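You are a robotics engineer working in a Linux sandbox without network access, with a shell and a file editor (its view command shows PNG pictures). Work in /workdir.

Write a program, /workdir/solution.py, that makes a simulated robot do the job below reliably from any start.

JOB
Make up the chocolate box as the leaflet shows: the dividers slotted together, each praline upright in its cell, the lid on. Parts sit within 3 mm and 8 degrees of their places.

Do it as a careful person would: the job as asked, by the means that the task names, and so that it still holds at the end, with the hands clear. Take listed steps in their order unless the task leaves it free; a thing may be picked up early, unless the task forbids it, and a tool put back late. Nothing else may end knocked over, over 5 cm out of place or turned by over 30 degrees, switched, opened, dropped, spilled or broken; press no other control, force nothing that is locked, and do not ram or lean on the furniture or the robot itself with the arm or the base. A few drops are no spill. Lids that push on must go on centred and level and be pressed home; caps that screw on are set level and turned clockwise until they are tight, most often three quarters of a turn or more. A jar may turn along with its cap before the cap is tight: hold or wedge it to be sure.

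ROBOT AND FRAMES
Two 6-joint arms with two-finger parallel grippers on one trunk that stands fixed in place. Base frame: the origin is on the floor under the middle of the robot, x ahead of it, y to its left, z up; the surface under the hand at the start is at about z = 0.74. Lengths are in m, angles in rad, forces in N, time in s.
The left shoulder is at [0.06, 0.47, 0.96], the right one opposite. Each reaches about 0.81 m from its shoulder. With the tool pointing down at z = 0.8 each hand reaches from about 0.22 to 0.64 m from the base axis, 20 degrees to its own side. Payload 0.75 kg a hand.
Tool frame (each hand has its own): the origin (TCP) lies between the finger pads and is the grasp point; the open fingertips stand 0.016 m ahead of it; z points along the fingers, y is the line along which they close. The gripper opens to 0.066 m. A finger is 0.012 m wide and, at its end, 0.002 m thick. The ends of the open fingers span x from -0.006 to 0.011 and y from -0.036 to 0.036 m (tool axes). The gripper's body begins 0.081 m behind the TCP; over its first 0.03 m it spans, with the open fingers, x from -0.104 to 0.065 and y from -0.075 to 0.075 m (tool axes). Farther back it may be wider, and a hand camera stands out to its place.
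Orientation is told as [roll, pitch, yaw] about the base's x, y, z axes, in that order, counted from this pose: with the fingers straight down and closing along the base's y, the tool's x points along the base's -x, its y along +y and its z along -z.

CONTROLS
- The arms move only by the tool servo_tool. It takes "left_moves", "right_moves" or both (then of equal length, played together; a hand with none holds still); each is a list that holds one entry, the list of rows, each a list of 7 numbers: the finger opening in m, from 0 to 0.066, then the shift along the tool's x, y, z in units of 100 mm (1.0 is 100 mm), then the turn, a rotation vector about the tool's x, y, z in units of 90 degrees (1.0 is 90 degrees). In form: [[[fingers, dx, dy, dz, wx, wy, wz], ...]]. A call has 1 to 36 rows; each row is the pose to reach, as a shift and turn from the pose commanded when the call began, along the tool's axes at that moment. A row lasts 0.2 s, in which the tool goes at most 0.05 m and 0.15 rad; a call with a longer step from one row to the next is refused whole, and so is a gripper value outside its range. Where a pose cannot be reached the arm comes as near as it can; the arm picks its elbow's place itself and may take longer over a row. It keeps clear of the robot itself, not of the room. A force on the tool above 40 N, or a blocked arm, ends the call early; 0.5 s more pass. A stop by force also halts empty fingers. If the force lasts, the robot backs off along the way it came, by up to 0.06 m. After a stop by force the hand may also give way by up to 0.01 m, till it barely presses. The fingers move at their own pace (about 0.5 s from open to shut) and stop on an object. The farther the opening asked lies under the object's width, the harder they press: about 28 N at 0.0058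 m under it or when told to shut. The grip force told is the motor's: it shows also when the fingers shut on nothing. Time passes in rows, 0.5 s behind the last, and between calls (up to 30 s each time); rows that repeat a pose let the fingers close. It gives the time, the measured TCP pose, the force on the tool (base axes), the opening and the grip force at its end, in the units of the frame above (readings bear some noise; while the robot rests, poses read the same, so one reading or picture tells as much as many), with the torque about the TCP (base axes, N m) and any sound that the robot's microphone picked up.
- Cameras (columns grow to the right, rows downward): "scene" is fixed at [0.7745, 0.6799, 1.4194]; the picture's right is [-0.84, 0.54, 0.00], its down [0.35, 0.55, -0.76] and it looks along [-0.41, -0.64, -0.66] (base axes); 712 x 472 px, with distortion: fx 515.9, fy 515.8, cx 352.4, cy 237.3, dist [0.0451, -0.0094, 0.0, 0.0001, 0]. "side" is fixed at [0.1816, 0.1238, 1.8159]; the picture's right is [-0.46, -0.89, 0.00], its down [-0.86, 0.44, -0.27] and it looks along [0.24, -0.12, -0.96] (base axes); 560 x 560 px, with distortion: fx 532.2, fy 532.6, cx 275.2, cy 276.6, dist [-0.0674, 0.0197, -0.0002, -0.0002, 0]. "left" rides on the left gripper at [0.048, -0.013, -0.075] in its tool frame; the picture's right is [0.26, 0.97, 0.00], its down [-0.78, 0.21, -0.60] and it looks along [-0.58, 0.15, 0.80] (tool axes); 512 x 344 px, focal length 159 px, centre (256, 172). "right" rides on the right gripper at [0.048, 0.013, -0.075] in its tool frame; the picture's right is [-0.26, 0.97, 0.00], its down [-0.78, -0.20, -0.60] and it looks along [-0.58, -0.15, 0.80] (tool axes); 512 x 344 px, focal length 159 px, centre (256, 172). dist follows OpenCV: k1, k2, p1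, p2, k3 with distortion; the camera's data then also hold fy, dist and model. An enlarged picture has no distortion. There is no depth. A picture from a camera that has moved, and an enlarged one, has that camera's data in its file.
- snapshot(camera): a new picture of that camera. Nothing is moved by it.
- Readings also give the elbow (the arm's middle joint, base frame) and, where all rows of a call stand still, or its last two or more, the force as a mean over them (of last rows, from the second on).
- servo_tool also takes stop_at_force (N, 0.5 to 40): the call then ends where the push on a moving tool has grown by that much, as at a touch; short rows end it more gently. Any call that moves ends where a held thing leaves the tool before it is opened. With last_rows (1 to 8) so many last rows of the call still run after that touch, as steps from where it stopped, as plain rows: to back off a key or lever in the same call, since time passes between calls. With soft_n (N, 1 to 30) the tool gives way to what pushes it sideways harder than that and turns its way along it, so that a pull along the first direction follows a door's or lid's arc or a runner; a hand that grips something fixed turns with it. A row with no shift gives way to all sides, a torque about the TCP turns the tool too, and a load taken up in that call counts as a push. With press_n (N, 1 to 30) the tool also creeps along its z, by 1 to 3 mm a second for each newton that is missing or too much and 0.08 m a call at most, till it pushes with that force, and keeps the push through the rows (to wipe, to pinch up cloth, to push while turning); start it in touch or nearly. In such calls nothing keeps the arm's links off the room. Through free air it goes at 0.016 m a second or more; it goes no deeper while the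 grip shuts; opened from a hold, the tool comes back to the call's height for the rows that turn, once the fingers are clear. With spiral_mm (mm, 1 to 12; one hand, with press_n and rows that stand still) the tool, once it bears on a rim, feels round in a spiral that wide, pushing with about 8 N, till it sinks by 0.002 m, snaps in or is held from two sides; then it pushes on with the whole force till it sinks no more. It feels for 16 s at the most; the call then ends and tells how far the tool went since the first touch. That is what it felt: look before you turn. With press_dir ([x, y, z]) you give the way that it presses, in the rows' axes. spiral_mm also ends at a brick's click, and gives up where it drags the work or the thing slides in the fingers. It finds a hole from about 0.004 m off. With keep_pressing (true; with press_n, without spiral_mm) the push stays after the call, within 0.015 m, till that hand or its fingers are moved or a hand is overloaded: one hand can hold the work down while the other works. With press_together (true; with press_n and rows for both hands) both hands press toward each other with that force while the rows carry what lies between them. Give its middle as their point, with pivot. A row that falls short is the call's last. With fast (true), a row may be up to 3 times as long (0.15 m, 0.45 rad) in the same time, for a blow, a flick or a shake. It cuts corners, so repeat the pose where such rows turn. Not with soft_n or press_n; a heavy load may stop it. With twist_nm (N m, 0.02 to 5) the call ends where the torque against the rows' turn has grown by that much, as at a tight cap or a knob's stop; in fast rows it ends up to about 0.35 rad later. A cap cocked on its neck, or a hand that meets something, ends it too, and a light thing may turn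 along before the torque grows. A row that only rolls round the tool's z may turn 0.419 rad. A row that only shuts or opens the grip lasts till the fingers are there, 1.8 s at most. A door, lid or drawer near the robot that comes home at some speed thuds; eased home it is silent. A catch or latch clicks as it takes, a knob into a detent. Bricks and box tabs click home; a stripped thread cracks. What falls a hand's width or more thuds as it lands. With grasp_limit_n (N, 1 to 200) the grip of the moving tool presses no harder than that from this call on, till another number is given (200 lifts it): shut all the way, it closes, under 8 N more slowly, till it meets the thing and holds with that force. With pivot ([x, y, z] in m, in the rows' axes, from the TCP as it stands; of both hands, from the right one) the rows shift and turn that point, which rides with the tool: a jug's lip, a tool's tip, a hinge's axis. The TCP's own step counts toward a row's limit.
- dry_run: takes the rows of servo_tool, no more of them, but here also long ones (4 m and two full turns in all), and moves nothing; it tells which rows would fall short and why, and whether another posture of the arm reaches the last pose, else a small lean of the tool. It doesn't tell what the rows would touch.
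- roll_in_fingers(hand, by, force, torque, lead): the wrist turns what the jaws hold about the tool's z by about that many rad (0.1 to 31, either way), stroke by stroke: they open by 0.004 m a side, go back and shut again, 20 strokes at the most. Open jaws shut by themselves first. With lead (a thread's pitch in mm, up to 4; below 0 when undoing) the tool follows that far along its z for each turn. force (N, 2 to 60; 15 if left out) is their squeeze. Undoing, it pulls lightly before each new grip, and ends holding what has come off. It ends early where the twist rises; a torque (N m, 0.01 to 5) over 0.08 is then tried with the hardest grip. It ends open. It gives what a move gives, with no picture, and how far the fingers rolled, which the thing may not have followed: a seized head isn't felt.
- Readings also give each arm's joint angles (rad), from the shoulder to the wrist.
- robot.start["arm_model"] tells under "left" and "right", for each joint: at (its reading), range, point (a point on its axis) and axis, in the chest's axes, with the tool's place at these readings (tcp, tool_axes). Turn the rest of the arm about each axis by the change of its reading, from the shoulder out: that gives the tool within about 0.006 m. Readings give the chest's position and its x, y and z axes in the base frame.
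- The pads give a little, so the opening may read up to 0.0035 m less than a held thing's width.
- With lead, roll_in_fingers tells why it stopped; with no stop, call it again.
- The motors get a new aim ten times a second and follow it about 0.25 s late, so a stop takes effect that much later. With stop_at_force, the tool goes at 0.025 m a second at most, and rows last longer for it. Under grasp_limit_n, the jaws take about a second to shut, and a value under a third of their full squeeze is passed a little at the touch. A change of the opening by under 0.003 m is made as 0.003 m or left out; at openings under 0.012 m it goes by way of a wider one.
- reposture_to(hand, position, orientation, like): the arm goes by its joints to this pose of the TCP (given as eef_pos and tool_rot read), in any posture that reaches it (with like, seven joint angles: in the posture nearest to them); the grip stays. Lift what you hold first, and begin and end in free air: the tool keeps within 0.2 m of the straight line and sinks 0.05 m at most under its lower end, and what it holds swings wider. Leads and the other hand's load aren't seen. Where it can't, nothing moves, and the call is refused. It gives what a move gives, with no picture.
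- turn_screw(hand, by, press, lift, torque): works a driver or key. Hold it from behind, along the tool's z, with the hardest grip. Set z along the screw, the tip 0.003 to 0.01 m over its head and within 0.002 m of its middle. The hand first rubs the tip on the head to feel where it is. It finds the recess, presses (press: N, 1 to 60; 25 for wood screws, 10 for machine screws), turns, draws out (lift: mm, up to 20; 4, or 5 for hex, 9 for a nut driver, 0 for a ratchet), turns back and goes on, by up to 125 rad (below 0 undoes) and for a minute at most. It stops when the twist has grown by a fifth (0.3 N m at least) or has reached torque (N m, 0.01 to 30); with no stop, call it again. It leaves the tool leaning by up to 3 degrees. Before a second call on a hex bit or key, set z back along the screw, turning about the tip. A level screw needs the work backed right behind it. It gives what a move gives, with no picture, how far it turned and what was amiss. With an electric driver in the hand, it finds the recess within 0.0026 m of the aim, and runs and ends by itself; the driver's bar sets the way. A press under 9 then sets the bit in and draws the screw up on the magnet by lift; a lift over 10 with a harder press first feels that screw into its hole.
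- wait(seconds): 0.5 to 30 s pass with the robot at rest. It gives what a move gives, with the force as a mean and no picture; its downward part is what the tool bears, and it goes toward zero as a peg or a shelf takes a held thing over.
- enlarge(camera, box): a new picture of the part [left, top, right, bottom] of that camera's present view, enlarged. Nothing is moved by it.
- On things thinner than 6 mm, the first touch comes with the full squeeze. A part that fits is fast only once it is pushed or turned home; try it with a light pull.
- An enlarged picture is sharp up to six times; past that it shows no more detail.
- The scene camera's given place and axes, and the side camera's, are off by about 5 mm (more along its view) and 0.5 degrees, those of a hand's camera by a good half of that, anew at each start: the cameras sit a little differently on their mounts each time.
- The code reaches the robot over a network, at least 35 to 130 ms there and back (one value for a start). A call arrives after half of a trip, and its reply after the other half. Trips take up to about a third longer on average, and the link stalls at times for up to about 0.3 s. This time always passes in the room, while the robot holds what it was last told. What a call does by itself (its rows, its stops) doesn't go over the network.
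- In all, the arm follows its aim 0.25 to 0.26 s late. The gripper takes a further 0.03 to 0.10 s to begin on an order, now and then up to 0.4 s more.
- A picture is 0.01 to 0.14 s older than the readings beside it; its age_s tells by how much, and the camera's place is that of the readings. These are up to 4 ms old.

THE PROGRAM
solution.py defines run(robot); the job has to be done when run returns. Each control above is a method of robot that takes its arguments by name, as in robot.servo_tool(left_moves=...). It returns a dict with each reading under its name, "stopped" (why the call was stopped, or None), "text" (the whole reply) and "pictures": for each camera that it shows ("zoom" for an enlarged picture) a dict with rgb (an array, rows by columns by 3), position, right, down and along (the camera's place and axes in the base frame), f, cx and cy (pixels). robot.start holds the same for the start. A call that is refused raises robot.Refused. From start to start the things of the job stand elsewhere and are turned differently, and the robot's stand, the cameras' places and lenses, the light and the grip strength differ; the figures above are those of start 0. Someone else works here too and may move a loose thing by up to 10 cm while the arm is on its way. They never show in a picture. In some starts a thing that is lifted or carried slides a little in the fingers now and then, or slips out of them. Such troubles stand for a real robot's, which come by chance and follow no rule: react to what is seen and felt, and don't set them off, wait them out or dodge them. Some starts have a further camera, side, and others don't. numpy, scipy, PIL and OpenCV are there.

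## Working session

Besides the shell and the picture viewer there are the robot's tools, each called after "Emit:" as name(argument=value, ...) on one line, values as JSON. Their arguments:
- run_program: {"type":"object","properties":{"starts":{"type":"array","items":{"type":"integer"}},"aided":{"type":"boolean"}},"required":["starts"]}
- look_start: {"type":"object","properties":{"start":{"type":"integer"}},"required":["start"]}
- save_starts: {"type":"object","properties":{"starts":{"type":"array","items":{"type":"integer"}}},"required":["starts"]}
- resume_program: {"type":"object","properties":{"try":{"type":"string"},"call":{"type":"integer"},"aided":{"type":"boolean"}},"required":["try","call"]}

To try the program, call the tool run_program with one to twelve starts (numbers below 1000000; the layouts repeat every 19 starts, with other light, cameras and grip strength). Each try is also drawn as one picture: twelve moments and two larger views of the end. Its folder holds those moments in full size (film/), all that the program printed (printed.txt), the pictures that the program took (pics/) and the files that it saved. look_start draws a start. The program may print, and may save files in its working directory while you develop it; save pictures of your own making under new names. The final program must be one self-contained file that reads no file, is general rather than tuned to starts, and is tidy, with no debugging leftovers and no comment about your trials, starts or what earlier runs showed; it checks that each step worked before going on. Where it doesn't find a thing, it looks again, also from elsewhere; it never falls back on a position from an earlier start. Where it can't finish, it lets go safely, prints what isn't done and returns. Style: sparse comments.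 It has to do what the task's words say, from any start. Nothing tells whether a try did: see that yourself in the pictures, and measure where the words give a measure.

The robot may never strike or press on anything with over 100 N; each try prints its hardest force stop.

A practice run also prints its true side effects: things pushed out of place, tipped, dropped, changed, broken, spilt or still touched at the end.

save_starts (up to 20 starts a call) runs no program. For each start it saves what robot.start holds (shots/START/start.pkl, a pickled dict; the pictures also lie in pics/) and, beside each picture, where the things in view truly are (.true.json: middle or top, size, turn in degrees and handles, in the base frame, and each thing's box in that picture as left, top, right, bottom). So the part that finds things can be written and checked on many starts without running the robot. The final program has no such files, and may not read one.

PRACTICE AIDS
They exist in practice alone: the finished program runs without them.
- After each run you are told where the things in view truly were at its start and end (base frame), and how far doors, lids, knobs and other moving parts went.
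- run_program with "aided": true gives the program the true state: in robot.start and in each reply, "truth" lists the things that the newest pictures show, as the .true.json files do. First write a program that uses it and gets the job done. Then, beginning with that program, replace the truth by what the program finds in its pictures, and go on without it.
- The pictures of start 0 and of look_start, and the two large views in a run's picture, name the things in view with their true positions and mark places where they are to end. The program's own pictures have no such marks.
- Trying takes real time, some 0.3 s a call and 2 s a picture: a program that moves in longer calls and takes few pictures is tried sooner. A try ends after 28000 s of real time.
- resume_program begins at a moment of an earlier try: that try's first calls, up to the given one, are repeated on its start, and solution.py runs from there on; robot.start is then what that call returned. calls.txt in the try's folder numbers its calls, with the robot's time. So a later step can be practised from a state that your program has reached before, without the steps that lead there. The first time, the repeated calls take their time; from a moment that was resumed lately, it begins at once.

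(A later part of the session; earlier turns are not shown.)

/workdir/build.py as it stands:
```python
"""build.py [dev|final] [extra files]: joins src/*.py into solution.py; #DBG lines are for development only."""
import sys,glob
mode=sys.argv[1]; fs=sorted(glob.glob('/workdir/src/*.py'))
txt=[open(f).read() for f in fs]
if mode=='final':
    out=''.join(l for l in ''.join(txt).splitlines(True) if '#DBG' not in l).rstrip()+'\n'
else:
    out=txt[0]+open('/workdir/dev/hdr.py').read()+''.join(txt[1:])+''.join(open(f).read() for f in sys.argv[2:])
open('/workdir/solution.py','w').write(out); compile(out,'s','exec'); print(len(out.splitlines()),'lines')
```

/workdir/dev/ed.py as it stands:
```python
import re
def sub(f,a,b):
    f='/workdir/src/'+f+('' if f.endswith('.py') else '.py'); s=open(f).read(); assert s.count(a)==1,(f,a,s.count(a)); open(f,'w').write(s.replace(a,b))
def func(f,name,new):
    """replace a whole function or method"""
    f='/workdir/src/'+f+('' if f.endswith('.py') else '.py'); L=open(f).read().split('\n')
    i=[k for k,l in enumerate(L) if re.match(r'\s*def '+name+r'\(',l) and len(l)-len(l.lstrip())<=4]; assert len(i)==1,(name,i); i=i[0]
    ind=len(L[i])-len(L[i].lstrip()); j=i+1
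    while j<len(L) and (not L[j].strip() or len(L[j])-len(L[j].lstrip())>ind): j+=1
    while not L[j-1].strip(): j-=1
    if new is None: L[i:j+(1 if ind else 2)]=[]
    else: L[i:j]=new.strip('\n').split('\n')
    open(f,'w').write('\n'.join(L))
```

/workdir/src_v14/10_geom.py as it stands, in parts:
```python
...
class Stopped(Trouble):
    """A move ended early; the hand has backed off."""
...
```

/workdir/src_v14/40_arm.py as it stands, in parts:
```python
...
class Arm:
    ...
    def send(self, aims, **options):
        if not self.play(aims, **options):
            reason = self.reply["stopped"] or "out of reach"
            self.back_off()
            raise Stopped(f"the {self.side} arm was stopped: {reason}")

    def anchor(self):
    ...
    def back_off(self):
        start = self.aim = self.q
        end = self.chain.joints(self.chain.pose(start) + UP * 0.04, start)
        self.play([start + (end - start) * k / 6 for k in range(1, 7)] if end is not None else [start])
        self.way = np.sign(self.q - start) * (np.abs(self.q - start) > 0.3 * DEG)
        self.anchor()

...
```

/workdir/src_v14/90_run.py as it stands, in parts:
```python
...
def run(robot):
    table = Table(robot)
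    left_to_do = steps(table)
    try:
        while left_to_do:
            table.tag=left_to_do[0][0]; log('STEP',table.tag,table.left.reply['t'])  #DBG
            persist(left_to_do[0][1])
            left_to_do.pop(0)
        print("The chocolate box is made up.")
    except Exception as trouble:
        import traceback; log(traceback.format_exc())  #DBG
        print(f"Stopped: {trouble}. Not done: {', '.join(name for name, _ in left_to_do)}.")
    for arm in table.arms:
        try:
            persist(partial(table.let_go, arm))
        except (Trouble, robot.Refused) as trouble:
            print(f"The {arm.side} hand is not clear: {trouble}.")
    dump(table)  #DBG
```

View /workdir/v/z1.png

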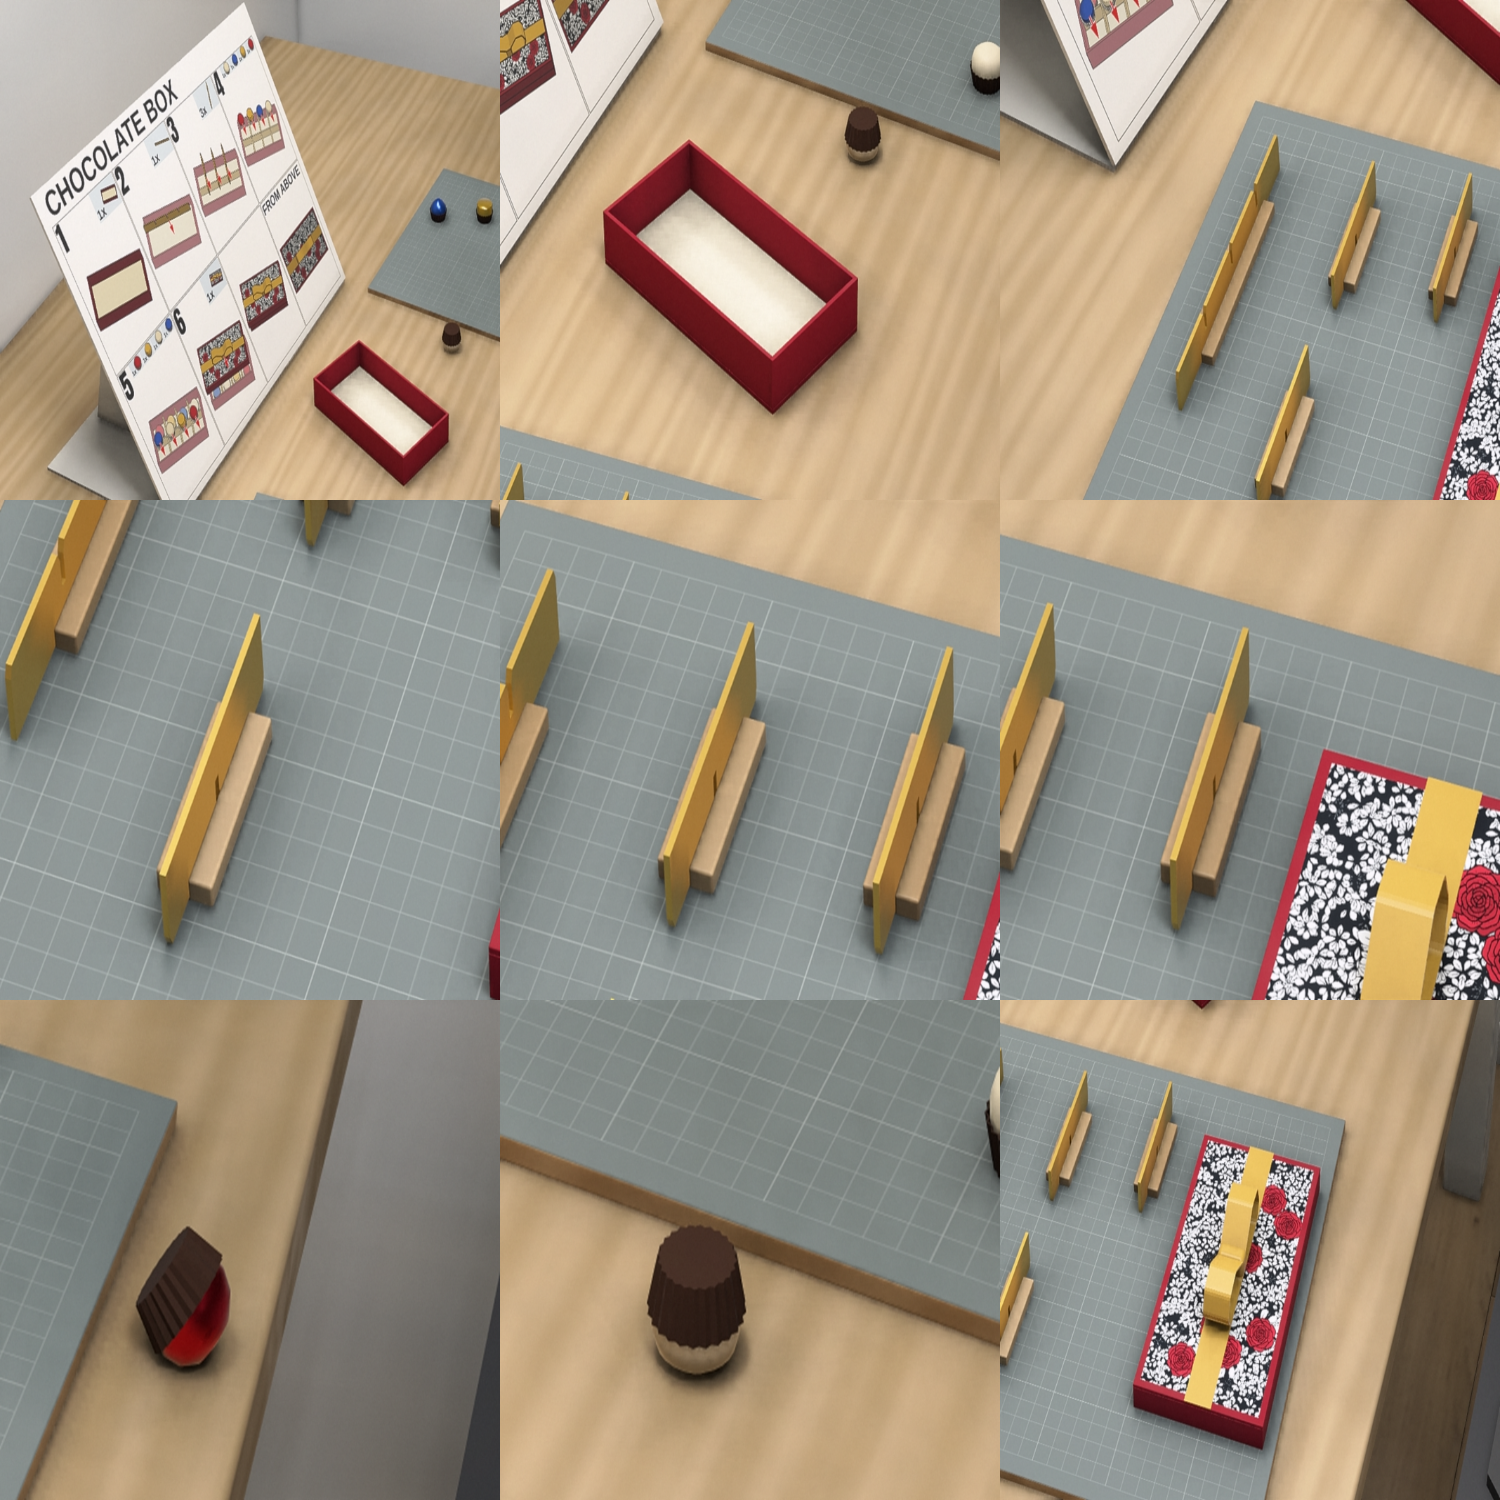

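```bash
cd /workdir; grep -h "^STOP" runs/04[3569]*/log.txt | sed -E 's/\[.*//' | sort | uniq -c | sort -rn | head; cat dev/st.sh; cat src/75_dividers.py
```

```text
      6 STOP left stopped in row 4 (left hand): the held thing left the tool; the commanded pose is now the measured one 
      4 STOP right stopped in row 1 (right hand): the held thing left the tool; the commanded pose is now the measured one 
      2 STOP right stopped in row 5 (right hand): the held thing left the tool; the commanded pose is now the measured one 
      2 STOP right stopped in row 4 (right hand): the held thing left the tool; the commanded pose is now the measured one 
      2 STOP right stopped in row 3 (right hand): the held thing left the tool; the commanded pose is now the measured one 
      1 STOP right stopped in row 14 (right hand): the held thing left the tool; the commanded pose is now the measured one 
      1 STOP left stopped in row 8 (left hand): the held thing left the tool; the commanded pose is now the measured one 
      1 STOP left stopped in row 7 (left hand): the held thing left the tool; the commanded pose is now the measured one 
      1 STOP left stopped in row 10 (left hand): the held thing left the tool; the commanded pose is now the measured one 
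for d in /workdir/runs/$1_*; do echo $(basename $d) $(grep -c NUDGE $d/log.txt) nudges $(grep -c STOP $d/log.txt) stops $(grep -c stand_up $d/log.txt) standups $(grep -c PACK $d/log.txt) packs $(grep -c CHECK $d/log.txt) checks $(grep -c 'lid gripped' $d/log.txt) lid $(grep -c carry $d/log.txt) carry $(grep -c pinched $d/log.txt) pinched $(grep -c squared $d/log.txt) squared; done
for d in /workdir/runs/$1_*; do awk -v d=$(basename $d) '/^STEP/{s=$0} /^STOP/{print d, "|", substr(s,6,16), "|", $0}' $d/log.txt; done | sed 's/; the commanded pose is now the measured one//' | cut -c1-190
# ---------------------------------------------------------------- dividers

LONG_PLACE = flat(0, 0, FLOOR, 0)
SHORT_PLACES = [flat(x * MM, 0, FLOOR, np.pi / 2) for x in (0, 40, -40)]
IN_HOLDER = (1 * MM, 2 * MM, 0.5 * MM, 1.5 * DEG, 0.1 * DEG, 1.5 * DEG)
IN_HAND = (4 * MM, 0.5 * MM, 4 * MM, 0.15 * DEG, 4 * DEG, 0.5 * DEG)
KNOWN_IN_HAND = (0.3 * MM, 0.4 * MM, 0.2 * MM, 0.3 * DEG, 0.2 * DEG, 0.4 * DEG)
IN_BOX = (0.5 * MM, 3 * MM, 3 * MM, 2 * DEG, 1 * DEG, 3 * DEG)
ON_FLOOR = (0.5 * MM, 2 * MM, 0.3 * MM, 1 * DEG, 0.2 * DEG, 2 * DEG)
ENTRY = RIM - FLOOR


def shifted(pose, lengthwise=(0,), up=(0,), pitches=(0,)):
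    return [pose @ moved([0, 0, 0, 0, pitch * DEG, 0]) @ Pose([x * MM, 0, z * MM])
            for pitch in pitches for x in lengthwise for z in up]


def drawn_to_end(view, pose):
    """A short divider's pose, slid lengthwise to where the view shows its nearer end."""
    shifts, end = np.arange(-20, 20, 0.05) * MM, np.sign((pose.inv @ view.pose.p)[0]) * SHORT.length / 2 * MM
    at, beyond = view.project(pose @ [[x, 0, DIVIDER_HEIGHT] for x in (end, end + np.sign(end) * MM)])
    scale = norm(beyond - at)
    edge, found = find_edges(view, at[None], (beyond - at)[None] / scale, GOLD, 14 * scale)
    misses = view.project(pose @ [[end + x, 0, DIVIDER_HEIGHT] for x in shifts]) - edge
    return pose @ Pose([shifts[np.linalg.norm(misses, axis=1).argmin()] * found[0], 0, 0])


class DividerStep:
    """The left hand sets one divider, watched by the right hand's camera."""

    def __init__(self, table, kind, place):
        self.table, self.arm, self.kind, self.place = table, table.left, kind, place
        self.held, self.inside, self.lost_at = None, False, None
        self.strict, self.bias, self.along, self.depth, self.skew = 3, np.zeros(3), kind.along, kind.depth, kind.skew

    def run(self):
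        for _ in range(16):
            try:
                if self.holds():
                    if self.enter():
                        self.seat()
                elif not self.inside:
                    self.fetch()
                elif self.correct():
                    return self.table.packed.append((self.kind, self.place))
            except Stopped:
                self.lost_at = self.arm.pose.p
        raise Trouble("a divider could not be set")

    def grasp(self, pose):
        arm = self.arm
        tool = level(pose, pose.p[2]) @ pinch(self.along, 0, DIVIDER_HEIGHT - self.depth, 0)
        lean = np.clip((arm.stretch(tool) - 0.58) / 0.2, 0, 0.07)
        R = turn(np.cross(tool.p - arm.chain.shoulder, UP) / arm.stretch(tool) * lean)
        return Pose(tool @ [0, 0, TIP], R @ tool.R) @ Pose([0, 0, -TIP])

    def handy(self, pose):
        """The way round in which the hand best reaches it."""
        ways = [way for way in both_ways(pose) if self.arm.can(self.grasp(way) + UP * 0.04, 0.6)]
        if not ways:
            raise Trouble("a divider is out of reach")
        return min(ways, key=lambda way: abs(wrap(way.yaw - self.arm.bearing(way.p))))

    def pinch(self, pose):
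        arm, goal = self.arm, self.grasp(pose)
        arm.opening = 0.016
        arm.line(goal + UP * 0.012, goal, step=0.006)
        arm.trim(goal, (0, 0, TIP), (0.8, 0.8, 1.2), 8)
        x, _, z = goal.R.T @ level(pose, 0).R[:, 0]
        self.held = Pose((arm.pose.inv @ pose).p * [1, 0, 1], turn([0, np.arctan2(-z, x), 0]))
        arm.grip(0, grasp_limit_n=200)
        log('pinched',round(arm.gap*1e3,2),arm.pose.inv@pose)  #DBG
        return self.holds()

    def holds(self):
        return self.arm.opening == 0 and 0.2 * MM < self.arm.gap < 3.5 * MM

    def let_go(self):
        arm = self.arm
        arm.grip(0.014)
        arm.line(arm.pose + UP * 0.016, arm.pose + UP * 0.046, step=0.008)

    def fetch(self):
        table, arm, kind = self.table, self.arm, self.kind
        if self.lost_at is not None or not table.dividers[kind]:
            self.search(arm.chain.shoulder + [0.38, -0.15, 0] if self.lost_at is None else self.lost_at)
        pose = self.handy(table.dividers[kind].pop())
        self.lost_at = pose.p
        arm.opening = 0.036
        table.travel(arm, self.grasp(pose) + UP * 0.05)
        for shifts, sigma, reach in ((range(-21, 22, 7), STANDING, (8, 4, 2, 1)), ((0,), IN_HOLDER, (3, 1.5, 1))):
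            view = table.zoom(arm, corners(kind, pose), (8 + max(shifts)) * MM)
            fit = Fit.best([view], [*kind, *kind.holder], shifted(pose, shifts), [SHINE, GOLD], sigma, reach)
            log('close',view.n,fit.pose,round(fit.share,2),fit.count); keep(view,[(kind,fit.pose)],[fit])  #DBG
            if fit.share < 0.4:
                return
            pose = fit.pose
            arm.line(self.grasp(pose) + UP * 0.02, step=0.01)
        if self.pinch(pose):
            arm.line(arm.pose + UP * 0.012, step=0.006)
        else:
            self.let_go()

    def search(self, near):
        self.arm.opening = WIDE
        for views in self.table.searches(self.arm, np.r_[near[:2], TABLE]):
            self.table.find_dividers(views, self.kind)
            if self.table.dividers[self.kind]:
                return self.table.station()
        raise Trouble("a divider is not found")

    def tool(self, height, askew=0):
        return self.table.box @ (self.place + self.bias) @ flat(0, 0, height, askew * self.skew) @ self.held.inv

    def fit(self, views, guesses, sigma):
        table = self.table
        others = [(BOX, table.box)] + [(kind, table.box @ place) for kind, place in table.packed
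                                       if kind is not self.kind or norm(place.p - self.place.p) > MM]
        fit = Fit.best(views, self.kind, guesses, [SHINE, GOLD], sigma, others=others)
        log('  fit: hand',self.arm.pose.inv@fit.pose,'place',(table.box@self.place).inv@turned_like(fit.pose,table.box@self.place),round(fit.share,2),fit.count,self.arm.force); [keep(v,[(self.kind,fit.pose)],[fit]) for v in views]  #DBG
        return fit

    def measure(self, sigma):
        """Measures the box and the divider in the hand; tells whether both were seen."""
        guess = self.arm.pose @ self.held
        views = self.table.watch([(self.kind, guess)])
        if not views:
            return False
        fit = self.fit_held(views, [guess], sigma)
        if sigma is IN_HAND and fit.share < (0.75 if self.kind is LONG else 0.6):
            lengthwise = (-12, -6, 0, 6, 12) if self.kind is LONG else (0,)
            slid = self.fit_held(views, shifted(guess, lengthwise, (0, -5, 5), (-8, 0, 8)), sigma)
            fit = slid if slid.share > fit.share + 0.05 else fit
        if fit.share > 0.4:
            self.held = self.arm.pose.inv @ fit.pose
        if self.kind is SHORT:
            self.find_slot(views)
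        return True

    def fit_held(self, views, guesses, sigma):
        if self.kind is SHORT:
            sigma = (0.2 * MM, *sigma[1:])
            guesses = [drawn_to_end(views[0], self.fit(views, guesses, sigma).pose)]
        return self.fit(views, guesses, sigma)

    def find_slot(self, views):
        """Shifts the aim toward where the long divider stands."""
        table = self.table
        others = [(BOX, table.box), (SHORT, self.arm.pose @ self.held)] + table.contents(table.box)[1:]
        fit = Fit(views, LONG, table.box @ LONG_PLACE, [SHINE, GOLD], ON_FLOOR, (3, 1.5, 1), others=others)
        slot = table.box.inv @ fit.pose @ [self.place.p[0], 0, DIVIDER_HEIGHT / 2]
        log('  slot',slot*1e3,round(fit.share,2),fit.count); [keep(v,[(LONG,fit.pose)],[fit]) for v in views]  #DBG
        if fit.share > 0.5:
            self.bias = np.clip(slot - self.place.p, -1.2 * MM, 1.2 * MM) * [0.5, 1, 0]

    def choose_way(self):
        """Which way round and askew it enters: within reach, and with its face toward the watching camera."""
        arm, sight, options = self.arm, self.table.right.camera.p - self.table.box @ self.place.p, []
        for self.place, self.skew in product(both_ways(self.place), (self.kind.skew, -self.kind.skew)):
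            if all(arm.can(self.tool(0.04, askew), 0.595) for askew in (0, 1)):
                tool, face_on = self.tool(0), abs(self.tool(0, 1).R[:, 1] @ sight)
                options.append((arm.stretch(tool) - 0.02 * (tool.R[:, 0] @ sight + face_on), self.place, self.skew))
        if not options:
            raise Trouble("the box is out of reach")
        _, self.place, self.skew = min(options, key=lambda option: option[0])

    def aim(self, height, askew, within):
        """Tells whether it got there; it backs off from what it lands on."""
        arm, goal, middle = self.arm, self.tool(height, askew), self.held @ [0, 0, DIVIDER_HEIGHT / 2]
        arm.line(goal, step=0.004)
        if (arm.pose @ middle - goal @ middle)[2] > 4.5 * MM:
            log('  blocked',height,goal.inv@arm.pose,arm.force)  #DBG
            arm.line(arm.pose + UP * 0.004)
            return False
        arm.trim(goal, middle, within)
        return True

    def enter(self):
        """Lowers the divider askew between the walls and turns it straight there; tells whether it got in."""
        table, arm = self.table, self.arm
        low = 0.005 if self.kind is LONG else ENTRY - 0.003
        self.choose_way()
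        table.travel(arm, self.tool(ENTRY + 0.012, 1))
        if not self.measure(IN_HAND):
            table.recover_box()
            return False
        self.inside = True
        hover = partial(self.aim, ENTRY + 0.003, 1, (1.2, 1.2, 1.5))
        return (hover() and self.measure(IN_HAND) and hover()
                and self.aim(low, 1, (0.9, 0.9, 1)) and self.aim(low, 0, (0.8, 0.8, 1.2)))

    def height(self):
        return ((self.table.box @ self.place).inv @ self.arm.pose @ self.held).p[2]

    def seat(self):
        """Lowers it to the floor, a short one through the slots, and lets go; if it lands on something, lifts it out."""
        arm = self.arm
        above = 0.0015 if self.kind is LONG else 0.0125
        for _ in range(4):
            arm.line(self.tool(above + 0.001), step=0.004)
            if self.height() > above + 0.006:
                log('  ON TOP',self.height(),arm.force)  #DBG
                return arm.line(arm.pose + UP * 0.025, step=0.005)
            self.measure(KNOWN_IN_HAND)
            if self.aim(above, 0, (0.6, 0.6, 1.2)) and self.kind is SHORT:
                arm.line(self.tool(0.006), step=0.003)
                log('  mouth',(self.table.box @ self.place).inv @ arm.pose @ self.held,arm.force)  #DBG
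                arm.trim(self.tool(0.005), self.held.p, (1.2, 1.2, 1.8), 6)
                if self.height() < 0.008:
                    arm.line(self.tool(0.001), step=0.003)
            log('  seat',_,(self.table.box @ self.place).inv @ arm.pose @ self.held,arm.force,round(arm.gap*1e3,2))  #DBG
            if not self.holds() or self.height() < 0.0075:
                break
        return self.let_go() if not self.holds() or self.height() < 0.016 else arm.line(arm.pose + UP * 0.025, step=0.005)

    def outlooks(self):
        box = self.table.box
        above, aside = self.grasp(self.handy(box @ self.place)) + UP * 0.046, box.R[:, 0] * 0.055 * (self.kind is SHORT)
        return sorted([above + aside, above + -aside], key=self.arm.stretch) + [above]

    def inspect(self):
        """Where the divider stands, from its place."""
        views = self.table.overlook(self.outlooks, [(self.kind, self.place)])
        place = self.table.box @ self.place
        turned = [place @ flat(0, 0, 0, angle * DEG) for angle in (-13, -6, 6, 13) if self.kind is SHORT]
        fit = self.fit(views, shifted(place, up=(0, 5, 10)) + turned, IN_BOX)
        return place.inv @ fit.pose if fit.share > 0.5 else None

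    def correct(self):
        """Tells whether the divider sits in its place; if it is off, sets it anew."""
        miss = self.inspect()
        if miss is None:
            raise Trouble("a divider has fallen")
        aside = max(abs((miss @ [x, 0, 0.01])[1]) for x in (-0.04, 0.04))
        log(' CHECK',self.kind.length,miss,round(aside*1e3,1))  #DBG
        centred = self.kind is SHORT or aside < 1.4 * MM and (abs((miss @ [0, 0, 0.01])[1]) < 0.8 * MM or self.strict <= 0)
        if centred and aside < 2.5 * MM and miss.p[2] < 2 * MM and miss.tilt < 6 * DEG:
            return True
        self.strict -= 1
        pose = self.handy(self.table.box @ self.place @ miss)
        self.place = turned_like(self.place, self.table.box.inv @ pose)
        self.table.travel(self.arm, self.grasp(pose) + UP * 0.03)
        if self.pinch(pose):
            self.seat()
        else:
            self.let_go()
        return False

    def straighten(self):
        """Squares a short divider again that has turned during packing; there is little room between the pralines."""
        arm, self.along, self.depth = self.arm, 10 * MM, 4.5 * MM
        for _ in range(3):
            miss = self.inspect()
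            log(' SQUARE',miss,true_miss(self.table,0,self.place))  #DBG
            if miss is None or abs(miss.yaw) < 4 * DEG:
                return
            goal = self.grasp(self.handy(self.table.box @ self.place))
            arm.opening = 0.0122
            self.table.travel(arm, goal + UP * 0.03)
            for pose in (goal + UP * 0.009, goal):
                arm.line(pose, step=0.005)
                arm.trim(pose, (0, 0, TIP), (0.8, 0.6, 1), 10)
            arm.grip(0, grasp_limit_n=200)
            log('  squared',arm.gap,goal.inv@arm.pose)  #DBG
            arm.grip(0.0122)
            arm.line(arm.pose + UP * 0.016, arm.pose + UP * 0.046, step=0.008)
```

```bash
cd /workdir/dev; python3 - <<'EOF'
from ed import *
sub('40_arm','''            reason = self.reply["stopped"] or "out of reach"
            self.back_off()
            raise Stopped(f"the {self.side} arm was stopped: {reason}")
''','''            reason = (self.reply["stopped"] or f"{self.side} hand: out of reach").split(";")[0]
            print(f"Backing off: {reason}.")
            self.back_off()
            raise Stopped(reason)
''')
sub('90_run','print(f"Stopped: {trouble}.','print(f"Giving up: {trouble}.')
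EOF
cd ..; python3 build.py dev
```

```text
2414 lines
```

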